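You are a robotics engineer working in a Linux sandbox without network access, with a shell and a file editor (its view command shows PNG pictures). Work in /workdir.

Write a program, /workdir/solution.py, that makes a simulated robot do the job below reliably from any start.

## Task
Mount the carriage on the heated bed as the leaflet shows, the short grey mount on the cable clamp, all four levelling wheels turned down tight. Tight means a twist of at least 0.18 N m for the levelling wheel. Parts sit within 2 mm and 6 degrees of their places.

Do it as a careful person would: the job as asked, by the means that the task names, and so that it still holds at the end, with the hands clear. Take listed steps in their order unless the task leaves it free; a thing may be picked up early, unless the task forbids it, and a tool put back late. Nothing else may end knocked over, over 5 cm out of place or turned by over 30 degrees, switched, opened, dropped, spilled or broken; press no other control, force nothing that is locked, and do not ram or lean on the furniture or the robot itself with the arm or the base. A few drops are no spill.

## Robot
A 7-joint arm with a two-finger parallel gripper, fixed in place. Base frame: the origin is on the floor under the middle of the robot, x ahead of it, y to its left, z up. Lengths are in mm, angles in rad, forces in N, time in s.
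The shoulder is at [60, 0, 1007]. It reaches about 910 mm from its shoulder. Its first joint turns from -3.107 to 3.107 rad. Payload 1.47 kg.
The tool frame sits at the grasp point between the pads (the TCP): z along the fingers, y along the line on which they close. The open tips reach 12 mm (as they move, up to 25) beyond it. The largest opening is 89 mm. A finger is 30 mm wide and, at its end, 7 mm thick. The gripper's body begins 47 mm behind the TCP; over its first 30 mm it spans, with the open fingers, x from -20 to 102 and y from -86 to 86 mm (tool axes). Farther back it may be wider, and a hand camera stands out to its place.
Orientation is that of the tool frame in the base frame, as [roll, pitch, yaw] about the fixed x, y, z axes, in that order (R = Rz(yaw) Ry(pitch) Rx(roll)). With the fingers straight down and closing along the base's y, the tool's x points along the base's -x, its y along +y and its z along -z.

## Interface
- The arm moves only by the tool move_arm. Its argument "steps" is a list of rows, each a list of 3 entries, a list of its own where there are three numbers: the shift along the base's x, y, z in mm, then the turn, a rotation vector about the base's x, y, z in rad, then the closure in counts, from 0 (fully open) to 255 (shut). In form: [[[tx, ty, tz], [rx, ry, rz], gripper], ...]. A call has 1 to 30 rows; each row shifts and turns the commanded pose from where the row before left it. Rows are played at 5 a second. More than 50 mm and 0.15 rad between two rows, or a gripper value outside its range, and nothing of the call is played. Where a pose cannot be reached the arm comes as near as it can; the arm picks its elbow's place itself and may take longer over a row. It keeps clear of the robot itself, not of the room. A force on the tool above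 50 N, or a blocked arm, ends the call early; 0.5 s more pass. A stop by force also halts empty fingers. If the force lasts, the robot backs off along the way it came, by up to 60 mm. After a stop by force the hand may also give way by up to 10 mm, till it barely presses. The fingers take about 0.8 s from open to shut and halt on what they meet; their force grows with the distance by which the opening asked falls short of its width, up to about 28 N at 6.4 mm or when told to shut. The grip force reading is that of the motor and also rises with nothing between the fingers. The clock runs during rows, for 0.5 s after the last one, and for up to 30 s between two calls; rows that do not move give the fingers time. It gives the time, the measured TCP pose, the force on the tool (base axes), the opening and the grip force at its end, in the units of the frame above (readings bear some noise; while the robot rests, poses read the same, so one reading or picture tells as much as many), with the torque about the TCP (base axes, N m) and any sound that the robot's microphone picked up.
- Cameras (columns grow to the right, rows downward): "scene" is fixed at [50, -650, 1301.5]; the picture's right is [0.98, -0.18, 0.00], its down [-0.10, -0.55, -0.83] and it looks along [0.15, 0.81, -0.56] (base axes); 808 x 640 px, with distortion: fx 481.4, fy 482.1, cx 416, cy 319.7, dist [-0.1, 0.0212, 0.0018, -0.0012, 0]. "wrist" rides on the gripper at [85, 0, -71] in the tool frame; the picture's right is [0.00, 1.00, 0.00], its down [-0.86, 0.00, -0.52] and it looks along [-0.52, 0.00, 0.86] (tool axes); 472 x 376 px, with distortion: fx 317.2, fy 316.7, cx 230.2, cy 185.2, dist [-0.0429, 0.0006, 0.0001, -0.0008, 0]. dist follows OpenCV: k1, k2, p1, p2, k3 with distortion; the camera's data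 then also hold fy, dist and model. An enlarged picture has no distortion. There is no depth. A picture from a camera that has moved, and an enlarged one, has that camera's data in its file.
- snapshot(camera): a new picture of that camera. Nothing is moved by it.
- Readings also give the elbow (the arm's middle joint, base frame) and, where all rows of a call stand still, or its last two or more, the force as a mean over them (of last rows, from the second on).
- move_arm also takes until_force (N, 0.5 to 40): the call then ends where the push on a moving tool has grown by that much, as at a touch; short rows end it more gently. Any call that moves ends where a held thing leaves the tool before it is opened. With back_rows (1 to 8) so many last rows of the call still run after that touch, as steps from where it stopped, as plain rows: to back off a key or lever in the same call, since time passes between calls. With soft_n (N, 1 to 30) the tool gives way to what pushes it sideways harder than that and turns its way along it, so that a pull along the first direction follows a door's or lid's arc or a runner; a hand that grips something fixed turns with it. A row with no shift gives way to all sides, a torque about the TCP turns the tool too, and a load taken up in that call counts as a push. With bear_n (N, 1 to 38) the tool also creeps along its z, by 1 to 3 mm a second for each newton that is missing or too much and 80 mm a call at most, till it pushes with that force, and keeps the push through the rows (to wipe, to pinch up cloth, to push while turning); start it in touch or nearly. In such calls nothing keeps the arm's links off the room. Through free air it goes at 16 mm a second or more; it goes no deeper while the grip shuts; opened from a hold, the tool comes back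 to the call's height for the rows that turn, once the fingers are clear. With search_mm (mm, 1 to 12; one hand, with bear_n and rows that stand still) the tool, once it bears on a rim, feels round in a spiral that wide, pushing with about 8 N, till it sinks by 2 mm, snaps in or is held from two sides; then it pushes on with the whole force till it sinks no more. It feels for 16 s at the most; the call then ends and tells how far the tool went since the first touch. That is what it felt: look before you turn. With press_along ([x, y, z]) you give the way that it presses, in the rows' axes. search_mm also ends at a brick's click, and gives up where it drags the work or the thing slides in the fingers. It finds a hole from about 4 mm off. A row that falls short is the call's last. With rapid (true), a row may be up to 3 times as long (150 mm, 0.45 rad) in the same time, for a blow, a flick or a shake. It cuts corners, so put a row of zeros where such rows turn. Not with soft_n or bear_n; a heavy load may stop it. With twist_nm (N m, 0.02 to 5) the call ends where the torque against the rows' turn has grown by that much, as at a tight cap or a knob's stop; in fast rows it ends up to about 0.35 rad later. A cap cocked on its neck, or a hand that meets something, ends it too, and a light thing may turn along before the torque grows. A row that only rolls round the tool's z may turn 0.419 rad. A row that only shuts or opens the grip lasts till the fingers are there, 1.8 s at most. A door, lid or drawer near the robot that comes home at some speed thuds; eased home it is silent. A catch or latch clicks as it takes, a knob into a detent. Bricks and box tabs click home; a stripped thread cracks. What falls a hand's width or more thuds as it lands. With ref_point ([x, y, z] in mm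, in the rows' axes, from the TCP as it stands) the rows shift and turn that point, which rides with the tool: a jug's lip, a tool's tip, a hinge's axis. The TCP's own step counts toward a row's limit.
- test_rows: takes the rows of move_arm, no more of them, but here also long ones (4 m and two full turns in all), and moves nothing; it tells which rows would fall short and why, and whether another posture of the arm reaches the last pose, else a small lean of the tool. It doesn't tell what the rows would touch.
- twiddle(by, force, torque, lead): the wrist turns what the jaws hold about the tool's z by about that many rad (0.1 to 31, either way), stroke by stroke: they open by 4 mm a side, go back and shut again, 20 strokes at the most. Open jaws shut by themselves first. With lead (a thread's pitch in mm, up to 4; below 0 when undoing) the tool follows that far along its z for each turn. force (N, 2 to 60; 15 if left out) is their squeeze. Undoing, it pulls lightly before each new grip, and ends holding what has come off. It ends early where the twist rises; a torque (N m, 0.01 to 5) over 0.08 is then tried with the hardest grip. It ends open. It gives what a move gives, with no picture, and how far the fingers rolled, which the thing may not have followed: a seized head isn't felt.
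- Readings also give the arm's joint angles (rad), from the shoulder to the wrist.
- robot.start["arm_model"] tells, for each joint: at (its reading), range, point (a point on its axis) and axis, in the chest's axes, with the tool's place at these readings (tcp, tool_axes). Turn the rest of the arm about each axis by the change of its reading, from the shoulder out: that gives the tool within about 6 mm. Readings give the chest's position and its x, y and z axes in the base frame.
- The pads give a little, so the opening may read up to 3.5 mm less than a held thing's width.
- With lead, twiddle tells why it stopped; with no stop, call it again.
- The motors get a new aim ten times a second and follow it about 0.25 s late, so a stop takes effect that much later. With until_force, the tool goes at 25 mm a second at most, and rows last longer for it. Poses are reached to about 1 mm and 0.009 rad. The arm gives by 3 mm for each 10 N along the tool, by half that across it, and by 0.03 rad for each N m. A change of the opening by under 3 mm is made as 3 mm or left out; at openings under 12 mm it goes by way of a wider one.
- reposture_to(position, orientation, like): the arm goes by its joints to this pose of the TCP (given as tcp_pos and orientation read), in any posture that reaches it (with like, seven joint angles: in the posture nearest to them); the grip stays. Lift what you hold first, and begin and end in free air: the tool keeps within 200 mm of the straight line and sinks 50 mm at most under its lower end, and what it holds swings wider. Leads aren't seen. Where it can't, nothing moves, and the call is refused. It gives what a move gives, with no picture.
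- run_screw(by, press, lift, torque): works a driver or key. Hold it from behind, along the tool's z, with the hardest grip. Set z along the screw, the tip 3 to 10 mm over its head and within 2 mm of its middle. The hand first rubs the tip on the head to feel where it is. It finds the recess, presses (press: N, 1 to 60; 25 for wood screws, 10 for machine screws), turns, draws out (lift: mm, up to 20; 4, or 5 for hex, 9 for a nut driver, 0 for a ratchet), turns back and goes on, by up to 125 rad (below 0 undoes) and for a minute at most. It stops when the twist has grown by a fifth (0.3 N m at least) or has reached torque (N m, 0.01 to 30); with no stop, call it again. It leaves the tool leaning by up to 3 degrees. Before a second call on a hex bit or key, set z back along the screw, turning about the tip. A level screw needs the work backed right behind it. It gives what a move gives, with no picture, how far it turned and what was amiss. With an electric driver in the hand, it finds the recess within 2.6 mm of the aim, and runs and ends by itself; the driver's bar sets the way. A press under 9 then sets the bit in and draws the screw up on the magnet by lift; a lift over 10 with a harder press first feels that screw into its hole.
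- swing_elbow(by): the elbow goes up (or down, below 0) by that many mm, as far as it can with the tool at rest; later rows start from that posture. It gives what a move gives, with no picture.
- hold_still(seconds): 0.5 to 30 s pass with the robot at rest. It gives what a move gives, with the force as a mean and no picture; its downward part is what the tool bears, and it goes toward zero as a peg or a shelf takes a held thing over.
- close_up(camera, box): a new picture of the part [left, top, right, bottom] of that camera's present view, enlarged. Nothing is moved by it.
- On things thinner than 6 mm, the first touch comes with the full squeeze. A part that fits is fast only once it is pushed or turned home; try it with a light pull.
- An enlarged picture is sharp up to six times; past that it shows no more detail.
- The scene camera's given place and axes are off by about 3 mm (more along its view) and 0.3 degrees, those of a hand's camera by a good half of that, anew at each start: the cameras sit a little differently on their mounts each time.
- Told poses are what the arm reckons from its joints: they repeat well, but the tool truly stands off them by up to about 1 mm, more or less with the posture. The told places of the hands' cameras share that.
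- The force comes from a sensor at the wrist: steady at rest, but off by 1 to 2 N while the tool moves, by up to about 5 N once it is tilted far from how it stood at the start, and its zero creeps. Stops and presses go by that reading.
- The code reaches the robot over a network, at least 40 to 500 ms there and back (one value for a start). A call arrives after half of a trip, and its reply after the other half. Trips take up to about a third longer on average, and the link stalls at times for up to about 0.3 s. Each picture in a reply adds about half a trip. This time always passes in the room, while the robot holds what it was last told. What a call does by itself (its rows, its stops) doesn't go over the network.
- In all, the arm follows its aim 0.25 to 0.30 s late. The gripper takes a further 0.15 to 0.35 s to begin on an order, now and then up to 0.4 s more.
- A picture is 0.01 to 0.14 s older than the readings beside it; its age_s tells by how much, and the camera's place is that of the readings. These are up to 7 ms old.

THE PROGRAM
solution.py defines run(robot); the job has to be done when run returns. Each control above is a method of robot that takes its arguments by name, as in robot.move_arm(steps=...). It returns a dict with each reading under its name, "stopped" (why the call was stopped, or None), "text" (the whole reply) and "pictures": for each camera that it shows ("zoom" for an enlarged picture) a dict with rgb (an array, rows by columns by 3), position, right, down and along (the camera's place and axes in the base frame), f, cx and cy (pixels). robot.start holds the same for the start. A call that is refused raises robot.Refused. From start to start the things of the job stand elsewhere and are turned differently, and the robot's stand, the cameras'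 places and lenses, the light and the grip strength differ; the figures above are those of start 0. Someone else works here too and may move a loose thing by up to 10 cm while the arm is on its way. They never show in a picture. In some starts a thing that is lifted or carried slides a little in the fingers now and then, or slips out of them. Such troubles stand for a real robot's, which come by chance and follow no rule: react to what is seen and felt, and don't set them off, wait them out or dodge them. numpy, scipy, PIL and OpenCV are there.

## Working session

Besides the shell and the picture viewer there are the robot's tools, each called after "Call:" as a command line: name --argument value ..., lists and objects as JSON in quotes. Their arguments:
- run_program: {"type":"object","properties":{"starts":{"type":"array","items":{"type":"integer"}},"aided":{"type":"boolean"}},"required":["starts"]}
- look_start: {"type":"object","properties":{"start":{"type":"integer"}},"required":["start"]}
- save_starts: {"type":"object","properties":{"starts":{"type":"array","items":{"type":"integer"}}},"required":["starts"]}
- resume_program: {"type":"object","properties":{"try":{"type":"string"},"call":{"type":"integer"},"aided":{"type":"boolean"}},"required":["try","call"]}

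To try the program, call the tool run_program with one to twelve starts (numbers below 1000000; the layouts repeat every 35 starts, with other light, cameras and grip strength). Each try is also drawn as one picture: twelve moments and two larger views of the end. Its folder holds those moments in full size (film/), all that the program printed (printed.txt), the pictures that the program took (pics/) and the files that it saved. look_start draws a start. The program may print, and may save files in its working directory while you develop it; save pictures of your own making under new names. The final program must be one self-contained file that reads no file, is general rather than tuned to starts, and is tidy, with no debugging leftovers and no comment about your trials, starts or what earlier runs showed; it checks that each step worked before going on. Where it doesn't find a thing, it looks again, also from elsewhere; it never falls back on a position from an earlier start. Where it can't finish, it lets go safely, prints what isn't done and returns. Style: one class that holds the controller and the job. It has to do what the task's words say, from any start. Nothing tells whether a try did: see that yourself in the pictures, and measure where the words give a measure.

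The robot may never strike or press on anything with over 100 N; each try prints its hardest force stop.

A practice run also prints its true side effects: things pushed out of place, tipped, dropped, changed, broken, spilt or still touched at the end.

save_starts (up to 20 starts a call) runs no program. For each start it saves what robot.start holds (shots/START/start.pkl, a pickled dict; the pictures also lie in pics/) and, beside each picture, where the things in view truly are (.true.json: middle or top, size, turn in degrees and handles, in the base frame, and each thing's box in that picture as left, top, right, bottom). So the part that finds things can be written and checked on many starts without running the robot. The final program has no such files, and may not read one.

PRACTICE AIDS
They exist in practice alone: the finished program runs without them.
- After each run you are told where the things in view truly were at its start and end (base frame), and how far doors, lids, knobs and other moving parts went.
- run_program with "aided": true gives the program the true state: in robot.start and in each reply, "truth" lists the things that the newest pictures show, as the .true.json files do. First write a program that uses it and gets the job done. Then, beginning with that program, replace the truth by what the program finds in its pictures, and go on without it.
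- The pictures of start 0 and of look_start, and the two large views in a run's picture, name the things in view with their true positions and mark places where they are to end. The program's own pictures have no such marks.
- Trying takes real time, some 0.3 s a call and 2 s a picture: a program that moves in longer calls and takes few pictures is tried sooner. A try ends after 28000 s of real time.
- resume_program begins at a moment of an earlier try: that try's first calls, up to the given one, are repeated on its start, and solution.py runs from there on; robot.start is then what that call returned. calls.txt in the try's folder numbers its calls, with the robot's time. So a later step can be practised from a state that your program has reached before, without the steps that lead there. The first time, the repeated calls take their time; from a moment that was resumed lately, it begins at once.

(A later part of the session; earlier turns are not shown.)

```bash
cd /workdir; sed -n 471,921p src/c_job.py; cat src/dev.py
```

```text
                break
        _, pose, wide = max(found, key=lambda entry: entry[0])
        if pose is not None:
            self.map_bench(wide, [(thing, pose)])
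        return pose

    def locate(self, thing):
        """Brings the camera over a loose part of this kind and gives its pose."""
        self.set_opening(12)
        self.restore_posture()
        for offset in ((-70, 40), (80, -40), (-30, -60), (0, 0), None):
            for _ in range(8):
                place = next((place for kind, place in self.sighted if kind is thing), None)
                if place is None:
                    break
                self.sighted = [entry for entry in self.sighted if entry[0] is not thing or length(entry[1] - place) > 18]
                pose = self.inspect(thing, place)
                if pose is not None:
                    middle = carry(pose, thing.middle)
                    self.sighted = [(thing, middle)] + [entry for entry in self.sighted if length(entry[1] - middle) > 18]
                    if length(middle - place) > 40:
                        self.sighted.append((thing, place))
                    return pose
            if offset is not None:
                self.survey(offset)
        raise LookupError(f"no loose {thing.name} was found")

    def height_on(self, thing, place):
        """How far above its seat a part sits on its screws; infinite if it is not seen there."""
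        self.track_bed(place, (thing, self.bed @ frame(place)))
        seat, clear = self.bed @ frame(place), SCREW_TOP - place[2]
        view = self.look(np.vstack([carry(lifted(seat, rise), thing.hull) for rise in (0, clear / 2)]), 1.2)
        poses = [pose for rise in np.arange(0, clear, 3) for pose in phases_of(thing, lifted(seat, rise))]
        pose, quality = best_fit(view, thing, poses, (1.5, 1.5, 3, 0.01, 0.01, 0.1))
        offset = carry(inv(seat), pose[:3, 3])
        share = colour_share(view, thing, pose, self.wood)
        self.log("height", thing.name, offset, turn_between(seat, pose), quality, share)
        good = quality > 0.5 and share > 0.55 and length(offset[:2]) < 3 and lean_of(pose) < 0.08
        return offset[2] if good else np.inf

    # ------------------------------------------------------------ handling

    def obstacles(self, thing, pose, clutter=13.0):
        """The floor of a part, and points on top of all that stands round it; unknown things count as that high."""
        distance = length((self.cells - carry(pose, thing.middle))[..., :2])
        near = (distance > 6) & (distance < 140)
        points, floor = self.cells[near], carry(pose, thing.hull)[:, 2].min()
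        points[:, 2] = np.maximum(surface_under(self.assembly, points, self.bench), self.bench + clutter * self.clutter[near])
        return floor, points[points[:, 2] > floor + 2.5]

    def choose_grip(self, thing, pose, lean):
        """The best grip on a part, if possible one with the given lean with which it can be mounted."""
        everything, known = self.obstacles(thing, pose), self.obstacles(thing, pose, 0.0)

        def merit(grip):
            ease = self.ease(grip.goal)
            if ease < CRAMPED:
                return ease - 200
            gap = min(room(grip.goal, grip.width + 10, everything), 8.0)
            grip.blocked = gap < 2 and room(grip.goal, grip.width + 6.5, known) < -0.5
            again = sum(abs(grip.goal[:3, 1] @ failed[:3, 1]) > 0.92 and length((grip.goal - failed)[:3, 3]) < 4
                        for failed in self.failed_grips)
            turn = abs(self.last_joint(grip.goal) - self.last_joint(self.tool))
            return min(ease, 4 * ease, 10 + 2.5 * gap) + 0.1 * ease - 0.3 * turn - 45 * grip.blocked - 12 * again - grip.cost

        if lean_of(pose) > 0.55 and thing is not CARRIAGE:
            kinds = [righting_grips(thing, pose)]
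        else:
            kinds = [holding_grips(thing, pose, trial) for trial in dict.fromkeys((lean, *LEANS))]
        best = []
        for grips in kinds + [makeshift_grips(sum(kinds, []) + plain_grips(thing, pose))]:
            best.append(max(grips, key=merit))
            if merit(best[-1]) > 5:
                break
        return max(best, key=merit)

    def pick(self, thing, lean):
        """Takes a loose part; tells whether it is held as it is to be mounted, with this lean."""
        pose = self.locate(thing)
        grip = self.choose_grip(thing, pose, lean)
        if self.ease(grip.goal) < CRAMPED or grip.blocked or len(self.failed_grips) > 2:
            self.failed_grips = []
            return self.drag(thing, pose)
        spread = FLAT if lies_flat(pose) else PROPPED
        roomy = room(grip.goal, grip.width + 12, self.obstacles(thing, pose)) > 2
        self.set_opening(grip.width + (12 if roomy else 6.5))
        self.travel(grip.goal @ frame((0, 0, -75 if thing is CARRIAGE else -35)))
        seen, quality = fit(self.look(carry(pose, thing.hull), 1.4), thing, pose, spread)
        self.log("again", seen[:3, 3] - pose[:3, 3], quality, "headroom", self.headroom(grip.goal), "lean", grip.lean, grip.width, "cost", grip.cost, "room", room(grip.goal, grip.width + 6.5, self.obstacles(thing, pose)), room(grip.goal, grip.width + 6.5, self.obstacles(thing, pose, 0.0)))
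        if quality < 0.45:
            raise RuntimeError(f"the {thing.name} is no longer where it was")
        shift = frame(carry(seen, thing.middle) - carry(pose, thing.middle))
        goal = (shift if thing.round else seen @ inv(pose)) @ grip.goal
        above = goal @ frame((0, 0, -2 * thing.middle[2] - 3 - 22 * np.sin(lean_of(pose)) * (thing is WHEEL)))
        self.move(above, rest=0)
        self.settle(above, np.array([[0, 0, 25.0]]), 0.7)
        self.failed_grips.append(goal)
        self.move(frame(goal[:3, 3] - above[:3, 3]) @ self.tool, 4, 0, until_force=4)
        short = (goal - self.tool)[:3, 3] @ goal[:3, 2]
        if short > 6.5:
            raise RuntimeError(f"the fingers met something on their way to the {thing.name}")
        self.set_opening(0)
        self.log("gripped", self.state["opening"], "short", short)
        if not -4.5 < self.state["opening"] - grip.width < 2.5:
            raise RuntimeError(f"the fingers missed the {thing.name}")
        view = self.look(carry(seen, thing.hull), 1.4)
        pose, quality = fit(view, thing, seen, spread)
        if quality < 0.5:
            pose, quality = sift(view, thing, phases_of(thing, seen))[0]
        self.log("in hand", (inv(self.tool) @ pose)[:3, 3], quality)
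        if quality < 0.4:
            raise RuntimeError(f"the {thing.name} is not seen in the fingers")
        self.failed_grips.pop()
        self.sighted.pop(0)
        self.held, self.grasp, self.held_width = thing, inv(self.tool) @ pose, self.state["opening"]
        self.release_lean = grip.lean
        self.draw_clear()
        return grip.lean == lean and grip.cost == 0 and short < 3 and lean_of(pose) < 0.01

    def drag(self, thing, pose):
        """Lays the shut fingers on a part that cannot be gripped and draws it to where there is more room."""
        middle, obstacles = carry(pose, thing.middle), self.obstacles(thing, pose)
        top = np.r_[middle[:2], carry(pose, thing.hull)[:, 2].max()]
        goal = self.least_leaning(lambda yaw, lean: grip_at(top, yaw, 0, lean),
                                  bonus=lambda goal: 3 * min(room(goal, 0, obstacles), 5.0))
        if self.ease(goal) < CRAMPED:
            self.sighted.append(self.sighted.pop(0))
            raise RuntimeError(f"the {thing.name} lies where the hand cannot get at it")
        offsets = np.vstack([middle - obstacles[1], 99 * (middle - self.bed[:3, 3])]) * (1, 1, 0)
        away = (offsets / length(offsets)[:, None] ** 4).sum(0)
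        if lean_of(goal) < np.pi - 0.1:
            away = (self.shoulder - middle) * (1, 1, 0)
        self.log("shove", away / length(away), self.ease(goal), np.pi - lean_of(goal))
        self.set_opening(0)
        self.travel(lifted(goal, 8))
        if self.move(lifted(goal, -thing.middle[2]), 2, 0, until_force=3):
            self.play([(2.5 * away / length(away), np.zeros(3))] * 10, bear_n=3.0, press_along=[0, 0, -1])
        self.move(lifted(self.tool, 30), 10)

    def draw_clear(self):
        """Draws a part that was taken from under the carriage's edge out sideways."""
        points = carry(self.tool @ self.grasp, self.held.points)
        roof = [(thing, pose) for thing, pose in self.assembly if thing is CARRIAGE]
        for shift in [reach * way for reach in (0, 6, 12, 20, 30) for way in circle(12)]:
            if surface_under(roof, points + 0.8 * shift, self.bench).max() < points[:, 2].max() + 2:
                break
        if shift.any():
            self.move(lifted(self.tool, 3), 3, 1)
            self.move(frame(shift) @ self.tool, 3, until_force=6)

    def check_grasp(self):
        """Measures the held part anew, since it may have slid in the fingers; gives the view."""
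        thing, axes = self.held, self.tool[:3, :3]
        pose = self.tool @ self.grasp
        view = self.look(carry(pose, thing.hull), 1.7)
        seen, quality = fit(view, thing, pose, (1, 1, 0.1, 0.003, 0.003, 0.02), axes=axes)
        moved = length(carry(seen, thing.hull) - carry(pose, thing.hull)).max()
        self.log("grasp", self.state["opening"], "moved", moved, quality)
        if moved > 0.5 or quality < 0.6:
            middle = carry(pose, thing.middle)
            poses = [frame(middle + axes @ (x, 0, z), axes @ (0, tilt, 0)) @ frame(-middle) @ pose
                     for x in (-4, 0, 4) for z in (-2, 2, 6) for tilt in (-0.25, 0, 0.25)]
            seen, quality = best_fit(view, thing, poses + [pose], (6, 0.5, 6, 0.01, 0.3, 0.2), axes=axes)
            seen, quality = best_fit(view, thing, phases_of(thing, seen), (3, 0.5, 3, 0.01, 0.1, 0.1), axes=axes)
            self.log("SLID", axes.T @ (seen[:3, 3] - pose[:3, 3]), axes.T @ turn_between(pose, seen), quality)
        if quality < 0.45:
            raise RuntimeError(f"the {thing.name} is not seen in the fingers")
        self.grasp = inv(self.tool) @ seen
        return view

    def aim(self, thing, seat):
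        """The tool pose that brings the held part to its seat."""
        def pose_at(yaw):
            return seat @ level((0, 0, 0), yaw) @ inv(self.grasp)

        if thing is WHEEL:
            return self.easiest(pose_at, -STROKE_END)
        if thing.round:
            obstacles = self.obstacles(thing, seat)
            return self.easiest(pose_at, bonus=lambda goal: 3 * min(room(goal, thing.width + 9, obstacles), 3.0))
        return max(map(pose_at, (0, np.pi) if thing is CARRIAGE else (0,)),
                   key=lambda goal: self.ease(goal) - abs(self.last_joint(goal) - self.last_joint(self.tool)))

    def put(self, thing, place):
        """Threads the held part on its screws, lowers it as far as it goes and lets go of it."""
        clear = SCREW_TOP - place[2]
        hover = clear + (28 if thing is WHEEL else 14)
        seat = inv(self.bed) @ self.aim(thing, self.bed @ frame(place)) @ self.grasp
        self.travel(lifted(self.bed @ seat @ inv(self.grasp), hover))
        for nudge in ((0, 0), (0, 0), (1.3, 0), (-1.3, 0), (0, 1.3), (0, -1.3), (2.6, 0), (-2.6, 0)):
            view, slack = self.check_grasp(), self.state["force"][2]
            self.track_bed(place, (thing, self.tool @ self.grasp))
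            target = self.bed @ seat
            if thing.round:
                view.screens = [view.screens[0], (thing, self.tool @ self.grasp)]
                screw = self.bed @ frame(place * (1, 1, 0))
                seen, quality = fit(view, SCREW, screw, (1, 1, 0.05, 1e-4, 1e-4, 1e-4), (1.5, 1, 0.6, 0.4))
                self.log("screw", (seen - screw)[:3, 3], quality)
                if quality > 0.7:
                    target = frame((seen - screw)[:3, 3]) @ target
            goal = target @ inv(self.grasp) @ frame((*nudge, 0))
            if abs(np.pi - lean_of(goal) - self.release_lean) > 0.3:
                raise RuntimeError(f"the {thing.name} has tipped in the fingers")
            if self.move(lifted(goal, clear + 3), 5, 0, until_force=6):
                if (self.tool @ self.grasp)[2, 3] > self.bed[2, 3] + SCREW_TOP + 6:
                    raise RuntimeError(f"something is in the way of the {thing.name}")
            self.settle(lifted(goal, clear + 3), carry(self.grasp, thing.holes), 0.4)
            self.log("settled", (self.tool @ self.grasp - goal @ self.grasp)[:3, 3])
            stopped = self.move(lifted(self.tool, goal[2, 3] - 1.5 - self.tool[2, 3]), 2, 0, until_force=5)
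            self.log("lowered", self.tool[:3, 3] - goal[:3, 3], self.state["force"], stopped)
            if thing is WHEEL and self.start_thread(target, slack):
                return
            if thing is not WHEEL and self.slide_home(goal, clear):
                self.let_go()
                return self.move(lifted(self.tool, 75 if thing is CARRIAGE else 35))
            self.move(lifted(goal, hover))
        raise RuntimeError(f"the {thing.name} does not go on its screw")

    def slide_home(self, goal, clear):
        """Helps a part that has caught on its way down the screws; tells whether it may be let go."""
        if self.tool[2, 3] - goal[2, 3] > clear - 5:
            self.play([STILL] * 5, bear_n=5.0, search_mm=2.5, press_along=[0, 0, -1])
            self.log("searched", self.tool[:3, 3] - goal[:3, 3], self.state["force"], self.state["stopped"])
        return self.tool[2, 3] - goal[2, 3] < (clear - 12 if self.held.round else 2.5)

    def let_go(self):
        self.held = None
        self.set_opening(self.state["opening"] + 9)

    def free_place(self):
        """The tool pose that sets the held part down upright on a bare, handy place of the bench."""
        thing, lean = self.held, self.release_lean
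        bare = ~self.clutter & ~self.near_bed(self.cells, 5)
        free = cv2.distanceTransform(bare.astype(np.uint8), cv2.DIST_L2, 3) * MAP_STEP
        body = np.vstack([carry(self.grasp, thing.points[::6]), hand_points(self.held_width + 9),
                          finger_shape(self.held_width + 9).hull])
        places = self.cells[::6, ::6][free[::6, ::6] > 15]
        goals = []
        for place in places[np.abs(self.radius(places) - 520) < 160]:
            for turn in np.arange(-2.4, 2.5, 0.4):
                poses = [leaning(hand(place + (0, 0, 60), self.bearing(place) + np.pi + turn), share * lean)
                         for share in (0.4, 0.7, 1.0)]
                pose, bend = poses[-1], min(0.5, *map(self.wrist_bend, poses))
                pose[:3, 3] = 0
                pose = frame(place - carry(pose @ self.grasp, thing.middle)) @ pose
                points = carry(pose, body)
                lowest = points[:, 2].min()
                low = points[points[:, 2] < lowest + 20 + 40 * lean]
                gap = sample(free, ((low - self.map_centre)[None, :, :2] + MAP_HALF) / MAP_STEP).min()
                way = length(place - self.tool[:3, 3])
                merit = min(gap, 25.0) - 0.02 * way - 6 * (way < 60) - abs(turn) + 30 * bend
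                goals.append((merit, lifted(pose, self.bench - lowest)))
        if not goals:
            raise RuntimeError("there is no bare place on the bench")
        goals = sorted(goals, key=lambda entry: -entry[0])[:600]
        merit, goal = max(goals, key=lambda entry: entry[0] + self.ease(entry[1]) + min(self.headroom(entry[1]), 90) / 6)
        self.log("free place", goal[:3, 3], merit, self.ease(goal))
        return goal

    def set_down(self):
        goal = self.free_place()
        self.clutter |= length((self.cells - goal[:3, 3])[..., :2]) < 25
        self.travel(lifted(goal, 20))
        self.move(lifted(goal, -3), 2, 0, until_force=3)
        self.sighted.insert(0, (self.held, carry(self.tool @ self.grasp, self.held.middle)))
        self.let_go()
        self.move(self.tool @ frame((0, 0, -35)), 10)

    # ------------------------------------------------------------ wheels

    def turn_about(self, centre, angle, step, rest=2, **guards):
        """Turns the hand clockwise about an upright axis while it follows the thread."""
        turns = np.linspace(0, angle, int(abs(angle) / step) + 2)
        return self.follow([lifted(turned(self.tool, centre, turn), -PITCH * turn / (2 * np.pi)) for turn in turns],
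                           rest, **guards)

    def sweep(self, centre, way):
        """How far the hand can turn about an upright axis, clockwise (way 1) or back (way -1)."""
        angles = np.arange(0, max(0.0, STROKE_END - way * self.last_joint(self.tool)) + 0.01, 0.1)
        poses = [turned(self.tool, centre, way * angle) for angle in angles]
        margins = np.array([min(self.headroom(pose) - 8, self.spare_reach(pose) - 6) for pose in poses])
        return angles[np.cumprod(margins > min(0.0, margins[0] - 0.5)).sum() - 1]

    def start_thread(self, seat, slack):
        """Turns the held wheel on to its screw under a light push; tells whether it took.

        In doubt, it is tried with a light pull; slack is the upward force that is read in free air.
        """
        centre = seat[:3, 3]
        self.turn_about(centre, self.sweep(centre, 1), 0.14, bear_n=3.0, twist_nm=0.12)
        self.play([STILL] * 2)
        depth = self.bed[2, 3] + SCREW_TOP - (self.tool @ self.grasp)[2, 3]
        self.log("thread", self.last_joint(self.tool), "depth", depth, self.state["force"], self.state["ft_torque"])
        if depth < 2.5:
            self.move(lifted(self.tool, 4.5), 1.5, 3)
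            self.log("pull", self.state["force"], slack)
            if self.state["force"][2] > slack - 1.5:
                self.turn_about(centre, -self.sweep(centre, -1), 0.14)
                return False
            self.move(lifted(self.tool, -4), 1.5)
        self.held = None
        return True

    def wheel_grip(self, wheel, yaw, lean):
        return grip_at(wheel[:3, 3] + (0, 0, 5), yaw, WHEEL.width, lean)

    def regrip_wheel(self, place, height, lean):
        """Lets go of a wheel on its screw, turns back and takes it anew; gives its pose."""
        self.set_opening(WHEEL.width + 9)
        seat = self.bed @ frame(place)
        goal = self.wheel_grip(lifted(seat, height), yaw_of(self.tool), lean)
        angle = self.sweep(seat[:3, 3], -1)
        back = [turned(goal, seat[:3, 3], -turn) for turn in np.linspace(0, angle, int(angle / stroke_step(lean)) + 2)]
        self.follow(self.path(self.tool, goal, 8) + back[1:])
        view = self.look(carry(lifted(seat, height), WHEEL.hull), 1.3)
        pose, quality = best_fit(view, WHEEL, phases_of(WHEEL, lifted(seat, height)), (2, 2, 2, 0.02, 0.02, 0.1))
        self.log("wheel", pose[:3, 3] - seat[:3, 3], lean_of(pose), quality, np.array(self.state["joint angles"]))
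        if quality < 0.5 or lean_of(pose) > 0.1:
            raise RuntimeError("the levelling wheel does not sit on its screw")
        self.bed = frame((pose - seat)[:3, 3] * (1, 1, 0)) @ self.bed
        self.settle(self.wheel_grip(pose, yaw_of(self.tool), lean), np.array([[0, 0, 24.0]]), 0.7)
        self.set_opening(0)
        if abs(self.state["opening"] - WHEEL.width) > 3:
            raise RuntimeError("the fingers missed the levelling wheel")
        return pose

    def pull_tight(self, centre, twists):
        """Turns on in small steps, noting the twists, until they have been well over what is asked for a while.

        The twist rises and falls as the pads ride over the wheel's teeth, so no single reading is trusted.
        """
        while self.sweep(centre, 1) > 0.05:
            self.turn_about(centre, 0.1, 0.06, 1)
            twists.append(self.state["ft_torque"][2])
            if np.clip(np.array(twists) - TIGHT, 0, 0.12).sum() > 0.85:
                self.log("TIGHT", np.array(twists))
                return True
            if len(twists) > 6 and max(twists[-6:]) < 0.06:
                break
        self.log("not yet tight", np.array(twists))
        return False

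    def tighten(self, place, height, lean):
        """Turns a wheel that sits on its screw down, stroke by stroke, until it is tight."""
        turned_by, twists = 0.0, []
        for _ in range(60):
            wheel = self.regrip_wheel(place, height, lean)
            centre, start = (wheel if lean else self.tool)[:3, 3], self.last_joint(self.tool)
            seated = max(twists[-6:], default=0.0) > 0.12
            if not seated:
                push = dict(step=0.14, bear_n=3.0) if height > STARTED else dict(step=stroke_step(lean))
                seated = self.turn_about(centre, self.sweep(centre, 1), twist_nm=0.1, **push)
            stroke = self.last_joint(self.tool) - start
            height = max(0.0, wheel[2, 3] - self.bed[2, 3] - place[2] - PITCH * stroke / (2 * np.pi))
            if (seated or self.state["ft_torque"][2] > 0.08) and self.pull_tight(centre, twists):
                self.set_opening(WHEEL.width + 9)
                return self.move(lifted(self.tool, 35))
            turned_by += max(stroke, 1.0)
            if turned_by > 24 * np.pi:
                break
        raise RuntimeError("the levelling wheel does not get tight")

    # ------------------------------------------------------------ the job

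    def recover(self):
        """Empties and frees the hand after a mishap."""
        thing, self.held = self.held, None
        self.play([STILL] * 4)
        if thing and self.state["opening"] > self.held_width - 4:
            self.held = thing
        elif thing:
            below = carry(self.tool @ self.grasp, thing.middle)
            self.sighted.insert(0, (thing, np.r_[below[:2], self.bench + thing.middle[2]]))
        elif self.closure == SHUT:
            self.let_go()
        self.move(lifted(self.tool, max(0.0, self.bed[2, 3] + 85 - self.tool[2, 3])), 20)
        self.restore_posture()
        if self.held:
            self.set_down()

    def attempt(self, thing, place, first):
        """One go at a step; a later one starts with a look at what is on the screws already."""
        height, lean = np.inf, self.lean_for(place) if thing.round else 0.0
        if not first and self.near_bed(self.tool[:3, 3], 40):
            self.face(carry(self.bed, place), 260 if thing is CARRIAGE else 190)
            height = self.height_on(thing, place)
        if height > (np.ptp(WHEEL.hull[:, 2]) if thing is WHEEL else SEATED):
            for _ in range(8):
                if self.pick(thing, lean):
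                    break
                if self.held:
                    self.set_down()
            else:
                raise RuntimeError(f"no good grip on the {thing.name} was had")
            self.put(thing, place)
            height = STARTED
        elif thing is WHEEL:
            self.set_opening(WHEEL.width + 9)
            above = self.bed @ frame(place + (0, 0, height + 15))
            self.travel(self.easiest(lambda yaw: self.wheel_grip(above, yaw, lean)))
        if thing is WHEEL:
            self.tighten(place, height, lean)
        if abs(self.height_on(thing, place)) > SEATED:
            self.sighted.insert(0, (thing, carry(self.bed, place + thing.middle)))
            raise RuntimeError(f"the {thing.name} is not down on its seat")

    def install(self, thing, place):
        self.failed_grips, troubled = [], False
        for _ in range(10):
            try:
                if troubled:
                    self.recover()
                self.attempt(thing, place, not troubled)
                return self.placed.append((thing, frame(place)))
            except self.troubles as trouble:
                print(f"Trying again: {trouble}")
                troubled = True
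        raise RuntimeError(f"the {thing.name} could not be mounted")

    def withdraw(self):
        """Leaves the hand empty and clear of the work; what finds no better place is set down right below."""
        for last_resort in (False, False, True):
            try:
                if last_resort and self.held:
                    self.move(lifted(self.tool, self.bench - self.tool[2, 3]), 4, 0, until_force=3)
                    self.let_go()
                self.recover()
                return self.travel(self.parking())
            except self.troubles as trouble:
                print(f"While withdrawing: {trouble}")

    def log(self, *words):
        pass

    def run(self):
        try:
            self.find_bed()
            self.survey()
            self.calibrate()
            for thing, place in STEPS:
                self.install(thing, place)
            print("The carriage is mounted and all four wheels are tight.")
        except (*self.troubles, LookupError) as trouble:
            left = ", ".join(thing.name for thing, _ in STEPS[len(self.placed):])
            print(f"Stopped: {trouble}. Not mounted: {left}.")
        if self.bed is not None:
            self.withdraw()


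def run(robot):
    BedAssembler(robot).run()


import pickle, traceback
np.set_printoptions(precision=2, suppress=True, linewidth=220)
_run = run
class _Proxy:
    def __init__(s, robot):
        s._r = robot; s.start = robot.start; s.Refused = robot.Refused; s.calls = []
    def __getattr__(s, name):
        def call(**kw):
            try:
                r = getattr(s._r, name)(**kw)
            except s.Refused as e:
                print('REFUSED', name, e); s.calls.append((name, kw, str(e))); raise
            q = dict(r); q['pictures'] = {c: {k: v for k, v in p.items() if k != 'rgb'} for c, p in (r.get('pictures') or {}).items()}
            s.calls.append((name, kw, q))
            extra = [l for l in r['text'].split('\n') if l.split(':')[0] not in ('clock','tcp_pos','orientation','force','mean force','ft_torque','opening','gripper_force','joint angles','elbow','chest position','chest axes',"joints allow a turn about the tool's z of")]
            if name not in ('close_up', 'snapshot') and extra and not extra[0].startswith("stops so far") and not (len(extra) == 1 and 'by as much as was asked' in extra[0]):
                print('   #', len(s.calls), name, extra)
            return r
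        return call
def _log(self, *words):
    print(f"{self.state['clock']:6.1f} #{len(self.robot.calls)}", *[(round(float(w), 2) if isinstance(w, float) else w) for w in words], flush=True)
BedAssembler.log = _log
def run(robot):
    p = _Proxy(robot)
    job = BedAssembler(p)
    try:
        job.run()
    except Exception:
        traceback.print_exc(file=__import__('sys').stdout)
    pickle.dump((robot.start, p.calls), open('calls.pkl', 'wb'))
    pickle.dump({k: getattr(job, k) for k in ('bed', 'wood', 'leaflet', 'grasp', 'camera', 'sighted', 'placed', 'clutter', 'map_centre')}, open('job.pkl', 'wb'))
```

```bash
cd /workdir; rm -rf my/src_v5; cp -r src my/src_v5; sh my/build.sh && cp solution.py my/sol.py; sh my/build.sh src/dev.py
```

```text
(no output)
```

Call:
run_program --starts '[35,38,39,41,42,44,45,46,47,49,50,51]'

```text
start 35: the program ran to its end; ended at 1067 s after 544 calls; force stops 0; side effects: none; picture: runs/027_start35/film.png
truly, at the start (base frame, mm): cable clamp middle [548.0, 9.0, 746.0], turned 180.0 degrees; short bed mount middle [439.0, 259.0, 747.0], turned 131.0 degrees; tall bed mount middle [353.0, 275.0, 749.0], turned 141.0 degrees; tall bed mount middle [502.0, 66.0, 749.0], turned -23.0 degrees; tall bed mount middle [427.0, 136.0, 749.0], turned 39.0 degrees; bed carriage middle [677.0, -20.0, 751.0], turned -134.0 degrees; levelling wheel middle [532.0, 417.0, 746.0], turned 62.0 degrees; levelling wheel middle [452.0, 369.0, 746.0], turned 150.0 degrees; levelling wheel middle [399.0, 227.0, 746.0], turned 135.0 degrees; levelling wheel middle [566.0, 496.0, 746.0], turned 126.0 degrees; heated bed middle [587.0, 233.0, 766.0], turned -45.0 degrees
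truly, at the end (base frame, mm): cable clamp middle [593.0, 306.0, 760.0], turned -47.0 degrees; tall bed mount middle [593.0, 147.0, 763.0], turned 111.0 degrees; tall bed mount middle [672.0, 220.0, 763.0], turned -12.0 degrees; tall bed mount middle [501.0, 247.0, 763.0], turned 46.0 degrees; bed carriage middle [587.0, 233.0, 783.0], turned 132.0 degrees; levelling wheel middle [501.0, 246.0, 781.0], turned 59.0 degrees; levelling wheel middle [594.0, 147.0, 781.0], turned 67.0 degrees; levelling wheel middle [673.0, 220.0, 781.0], turned 88.0 degrees; levelling wheel middle [580.0, 320.0, 781.0], turned -87.0 degrees; heated bed middle [587.0, 233.0, 766.0], turned -47.0 degrees
21 wheel [-0.    0.11  2.91] 0.0 0.86 [-0.19  0.54  0.51  1.88 -0.36  0.81 -2.22]
 823.7 #426 wheel [ 0.03 -0.06  2.23] 0.0 0.9 [-0.2   0.54  0.52  1.88 -0.37  0.81 -2.21]
 838.9 #431 wheel [ 0.04 -0.21  1.77] 0.0 0.86 [-0.19  0.54  0.51  1.88 -0.35  0.81 -2.22]
 852.3 #436 wheel [0.15 0.2  0.9 ] 0.0 0.89 [-0.2   0.54  0.52  1.88 -0.37  0.81 -2.21]
   # 438 move_arm ['stopped in row 11: the torque grew by the amount asked; the commanded pose is now the measured one']
 876.4 #450 not yet tight [0.09 0.1  0.09 0.15 0.2  0.15 0.26 0.31 0.24 0.39 0.33 0.27]
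 882.4 #453 wheel [-0.2  -0.16  0.5 ] 0.0 0.88 [-0.21  0.55  0.54  1.88 -0.38  0.81 -2.24]
 889.4 #457 TIGHT [0.09 0.1  0.09 0.15 0.2  0.15 0.26 0.31 0.24 0.39 0.33 0.27 0.35 0.29 0.39]
 892.7 #460 track [0.31 0.12 0.  ] -46.95 0.97
 892.7 #461 height levelling wheel [-0.43 -0.05  1.17] [0.   0.   0.11] 0.87 1.0
 899.1 #465 measure levelling wheel [398.46 226.56 739.89] lean 0.0 q 0.82 flat 0.82 share 1.0 score 0.65
 906.0 #468 again [-0.08  0.6   0.11] 0.83 headroom 331.02 lean 0.0 38.0 cost 0.0 room 20.0 20.0
 911.6 #471 gripped 38.0 short -0.03
 911.6 #472 in hand [ 0.1  -0.01 27.26] 0.85
 916.3 #474 grasp 38.0 moved 0.06 0.89
 916.3 #475 track [ 0.37 -0.38  0.  ] -47.1 0.99
 916.3 #475 screw [-0.    0.03 -0.  ] 0.9
 920.8 #477 settled [ 0.13 -0.4  11.26]
 923.1 #478 lowered [-0.09 -0.14  4.96] [0.9, 1.1, 1.1] True
 934.1 #481 thread 2.5 depth 4.24 [0.3, 0.3, 3.4] [-0.08, 0.12, 0.04]
 940.1 #484 wheel [ 0.26 -0.26  5.  ] 0.0 0.85 [-0.01  0.86  0.52  1.34 -0.45  1.06 -2.26]
 954.5 #490 wheel [-0.59  0.61  3.86] 0.0 0.83 [-0.02  0.87  0.53  1.34 -0.46  1.06 -2.26]
 969.7 #497 wheel [0.1  0.08 3.44] 0.0 0.84 [-0.02  0.87  0.54  1.34 -0.46  1.06 -2.25]
 982.1 #502 wheel [ 0.04 -0.6   2.71] 0.0 0.85 [-0.02  0.87  0.54  1.34 -0.47  1.05 -2.25]
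 995.4 #507 wheel [0.02 0.82 2.08] 0.0 0.85 [-0.02  0.87  0.55  1.35 -0.48  1.05 -2.25]
1011.4 #513 wheel [-0.11 -0.35  1.45] 0.0 0.86 [-0.02  0.87  0.55  1.33 -0.48  1.06 -2.25]
1024.9 #518 wheel [-0.17  0.11  0.67] 0.0 0.86 [-0.02  0.87  0.55  1.34 -0.48  1.05 -2.25]
   # 521 move_arm ['stopped in row 10: the torque grew by the amount asked; the commanded pose is now the measured one']
1055.9 #537 TIGHT [0.1  0.12 0.18 0.22 0.18 0.31 0.33 0.39 0.26 0.19 0.27 0.18 0.29 0.25 0.14 0.31]
1059.1 #540 track [ 0.57 -0.69 -0.  ] -47.15 0.97
1059.1 #541 height levelling wheel [ 0.75 -1.03  2.21] [ 0.   -0.    0.15] 0.8 1.0
The carriage is mounted and all four wheels are tight.

start 38: the program ran to its end; ended at 960 s after 522 calls; force stops 0; side effects: none; picture: runs/027_start38/film.png
truly, at the start (base frame, mm): cable clamp middle [504.0, 62.0, 746.0], turned 175.0 degrees; short bed mount middle [355.0, 264.0, 747.0], turned -174.0 degrees; tall bed mount middle [361.0, 324.0, 749.0], turned 27.0 degrees; tall bed mount middle [485.0, 492.0, 749.0], turned -72.0 degrees; tall bed mount middle [430.0, 397.0, 749.0], turned -142.0 degrees; bed carriage middle [696.0, 48.0, 751.0], turned 74.0 degrees; levelling wheel middle [501.0, 384.0, 746.0], turned -116.0 degrees; levelling wheel middle [277.0, 288.0, 746.0], turned 174.0 degrees; levelling wheel middle [455.0, 333.0, 746.0], turned 137.0 degrees; levelling wheel middle [450.0, 161.0, 746.0], turned 74.0 degrees; heated bed middle [587.0, 233.0, 766.0], turned -45.0 degrees
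truly, at the end (base frame, mm): cable clamp middle [593.0, 306.0, 760.0], turned -47.0 degrees; short bed mount middle [580.0, 320.0, 764.0], turned 172.0 degrees; tall bed mount middle [501.0, 247.0, 763.0], turned 10.0 degrees; tall bed mount middle [594.0, 146.0, 763.0], turned -108.0 degrees; tall bed mount middle [672.0, 220.0, 763.0], turned -168.0 degrees; bed carriage middle [587.0, 233.0, 783.0], turned 133.0 degrees; levelling wheel middle [594.0, 147.0, 781.0], turned -153.0 degrees; levelling wheel middle [501.0, 246.0, 781.0], turned 135.0 degrees; levelling wheel middle [580.0, 320.0, 781.0], turned 148.0 degrees; levelling wheel middle [673.0, 220.0, 781.0], turned 83.0 degrees; heated bed middle [587.0, 233.0, 766.0], turned -47.0 degrees; leaflet middle [787.0, 395.0, 873.0], turned -45.0 degrees
 0.0 0.86 [-0.11  0.52  0.42  1.87 -0.28  0.81 -2.3 ]
 724.4 #401 wheel [-0.24  0.03  2.13] 0.0 0.86 [-0.12  0.52  0.44  1.88 -0.3   0.81 -2.29]
 738.1 #406 wheel [ 0.13 -0.36  1.54] 0.0 0.85 [-0.14  0.53  0.45  1.88 -0.31  0.8  -2.28]
 752.3 #411 wheel [-0.14 -0.16  0.85] 0.0 0.87 [-0.12  0.52  0.43  1.88 -0.3   0.79 -2.29]
   # 413 move_arm ['stopped in row 10: the torque grew by the amount asked; the commanded pose is now the measured one']
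 777.5 #427 not yet tight [0.06 0.08 0.09 0.08 0.08 0.09 0.15 0.1  0.22 0.3  0.25 0.34 0.33 0.24]
 783.2 #430 wheel [-0.55 -0.    0.29] 0.0 0.89 [-0.16  0.54  0.47  1.87 -0.33  0.81 -2.25]
 789.6 #434 TIGHT [0.06 0.08 0.09 0.08 0.08 0.09 0.15 0.1  0.22 0.3  0.25 0.34 0.33 0.24 0.31 0.33 0.32]
 792.7 #437 track [0.08 0.09 0.  ] -46.94 0.96
 792.7 #438 height levelling wheel [-0.25 -0.02  1.02] [0.   0.   0.04] 0.86 1.0
 797.7 #442 measure levelling wheel [449.61 160.77 740.13] lean 0.0 q 0.91 flat 0.91 share 1.0 score 0.65
 805.2 #445 again [0.22 0.35 0.13] 0.89 headroom 254.51 lean 0.0 38.0 cost 0.0 room 8.24 10.1
 811.3 #449 gripped 37.6 short 0.01
 811.3 #450 in hand [ 0.47 -0.09 27.26] 0.89
 815.4 #452 grasp 37.6 moved 0.05 0.87
 815.4 #453 track [ 0.47 -0.8   0.  ] -47.07 0.99
 815.4 #453 screw [ 0.19  0.04 -0.  ] 0.86
 821.3 #457 settled [ 0.07 -0.35 11.05]
 823.4 #458 lowered [0.   0.24 5.05] [0.0, 0.9, 0.6] True
 833.6 #461 thread 2.51 depth 3.75 [-0.7, 0.6, 2.8] [-0.09, -0.02, 0.04]
 839.6 #464 wheel [-0.26  0.44  4.69] 0.0 0.85 [-0.02  0.87  0.55  1.34 -0.47  1.06 -2.25]
 855.5 #471 wheel [ 0.09 -0.04  3.95] 0.0 0.85 [-0.02  0.87  0.55  1.34 -0.47  1.06 -2.25]
 869.4 #476 wheel [-0.11  0.11  3.28] 0.0 0.84 [-0.02  0.87  0.55  1.34 -0.47  1.06 -2.24]
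 884.2 #481 wheel [0.14 0.13 2.73] 0.0 0.84 [-0.03  0.87  0.55  1.35 -0.47  1.05 -2.25]
 896.7 #486 wheel [0.11 0.1  2.08] 0.0 0.85 [-0.02  0.87  0.54  1.35 -0.48  1.05 -2.24]
 909.3 #491 wheel [-0.08  0.06  1.38] 0.0 0.85 [-0.02  0.88  0.54  1.34 -0.48  1.06 -2.24]
 921.7 #496 wheel [-0.18  0.4   0.63] 0.0 0.85 [-0.02  0.87  0.55  1.35 -0.48  1.05 -2.24]
   # 498 move_arm ['stopped in row 10: the torque grew by the amount asked; the commanded pose is now the measured one']
 950.1 #515 TIGHT [0.1  0.12 0.15 0.22 0.25 0.27 0.17 0.18 0.32 0.27 0.22 0.13 0.31 0.33 0.23 0.11 0.34]
 953.2 #518 track [ 0.05 -1.47 -0.  ] -47.13 0.94
 953.2 #519 height levelling wheel [ 0.51 -0.75  1.63] [ 0.   -0.    0.08] 0.81 1.0
The carriage is mounted and all four wheels are tight.

start 39: the program ran to its end; ended at 889 s after 516 calls; force stops 0; side effects: none; picture: runs/027_start39/film.png
truly, at the start (base frame, mm): cable clamp middle [455.0, 165.0, 746.0], turned -176.0 degrees; short bed mount middle [292.0, 507.0, 747.0], turned 113.0 degrees; tall bed mount middle [371.0, 599.0, 749.0], turned 78.0 degrees; tall bed mount middle [117.0, 482.0, 749.0], turned 107.0 degrees; tall bed mount middle [249.0, 360.0, 749.0], turned 172.0 degrees; bed carriage middle [593.0, 227.0, 751.0], turned -29.0 degrees; levelling wheel middle [336.0, 660.0, 746.0], turned 28.0 degrees; levelling wheel middle [287.0, 576.0, 746.0], turned -2.0 degrees; levelling wheel middle [206.0, 323.0, 746.0], turned 154.0 degrees; levelling wheel middle [202.0, 411.0, 746.0], turned 31.0 degrees
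truly, at the end (base frame, mm): cable clamp middle [416.0, 413.0, 760.0], turned -47.0 degrees; tall bed mount middle [496.0, 326.0, 763.0], turned 63.0 degrees; bed carriage middle [410.0, 339.0, 783.0], turned -48.0 degrees; levelling wheel middle [403.0, 426.0, 781.0], turned 61.0 degrees; levelling wheel middle [496.0, 326.0, 781.0], turned -9.0 degrees; levelling wheel middle [324.0, 353.0, 781.0], turned 155.0 degrees; levelling wheel middle [417.0, 253.0, 781.0], turned -175.0 degrees; heated bed middle [410.0, 339.0, 766.0], turned -47.0 degrees; leaflet middle [686.0, 489.0, 873.0], turned -58.0 degrees
6 -0.1   0.62 -2.38]
 664.3 #389 wheel [-0.25 -0.05  2.21] 0.0 0.87 [ 0.32  0.17  0.29  2.36 -0.08  0.62 -2.4 ]
 675.9 #394 wheel [ 0.14 -0.12  1.75] 0.0 0.86 [ 0.29  0.17  0.32  2.36 -0.09  0.61 -2.39]
 687.4 #399 wheel [0.05 0.01 0.99] 0.0 0.87 [ 0.27  0.17  0.34  2.36 -0.1   0.62 -2.39]
   # 402 move_arm ['stopped in row 11: the torque grew by the amount asked; the commanded pose is now the measured one']
 710.7 #415 not yet tight [0.1  0.09 0.11 0.08 0.13 0.16 0.15 0.14 0.15 0.22 0.12 0.26 0.14]
 716.3 #418 wheel [-0.56 -0.04  0.33] 0.0 0.86 [ 0.25  0.18  0.36  2.36 -0.1   0.61 -2.37]
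 736.3 #433 TIGHT [0.1  0.09 0.11 0.08 0.13 0.16 0.15 0.14 0.15 0.22 0.12 0.26 0.14 0.08 0.27 0.23 0.23 0.21 0.21 0.19 0.34 0.23 0.15 0.08 0.25 0.32 0.3 ]
 739.3 #436 track [ 0.08  0.46 -0.  ] -46.98 0.98
 739.3 #437 height levelling wheel [-0.11 -0.01  0.95] [ 0.   -0.   -0.04] 0.9 1.0
 745.0 #441 measure levelling wheel [286.88 576.09 740.52] lean 0.0 q 0.8 flat 0.8 share 1.0 score 0.66
 750.6 #444 again [-0.1   0.17  0.14] 0.8 headroom 146.13 lean 0.0 38.0 cost 0.0 room 20.0 20.0
 755.2 #447 gripped 37.6 short 0.31
 755.2 #448 in hand [-0.03 -0.07 27.26] 0.88
 759.9 #450 grasp 37.6 moved 0.05 0.86
 759.9 #451 track [-0.36 -1.19 -0.  ] -47.03 0.99
 759.9 #451 screw [0.36 0.06 0.  ] 0.66
 763.0 #453 settled [ 0.25 -0.37 11.54]
 764.9 #454 lowered [0.33 0.49 5.14] [0.2, -0.6, 0.7] True
 774.9 #457 thread 2.51 depth 3.66 [-0.8, 0.7, 3.1] [0.21, -0.15, -0.01]
 780.5 #460 wheel [0.03 0.38 4.66] 0.0 0.88 [ 0.18  0.5   0.51  1.92 -0.34  0.8  -2.27]
 793.6 #466 wheel [0.14 0.06 4.13] 0.0 0.85 [ 0.17  0.51  0.52  1.92 -0.34  0.81 -2.27]
 805.8 #471 wheel [-0.06  0.08  3.64] 0.0 0.87 [ 0.17  0.51  0.52  1.92 -0.35  0.8  -2.27]
 817.8 #476 wheel [ 0.07 -0.28  2.73] 0.0 0.86 [ 0.17  0.51  0.52  1.92 -0.35  0.8  -2.26]
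 830.7 #481 wheel [0.07 0.13 2.07] 0.0 0.87 [ 0.17  0.51  0.52  1.92 -0.34  0.8  -2.26]
 842.7 #486 wheel [-0.06  0.08  1.2 ] 0.0 0.87 [ 0.18  0.51  0.51  1.92 -0.35  0.8  -2.26]
 854.6 #491 wheel [ 0.15 -0.11  0.98] 0.0 0.87 [ 0.17  0.52  0.52  1.92 -0.35  0.8  -2.26]
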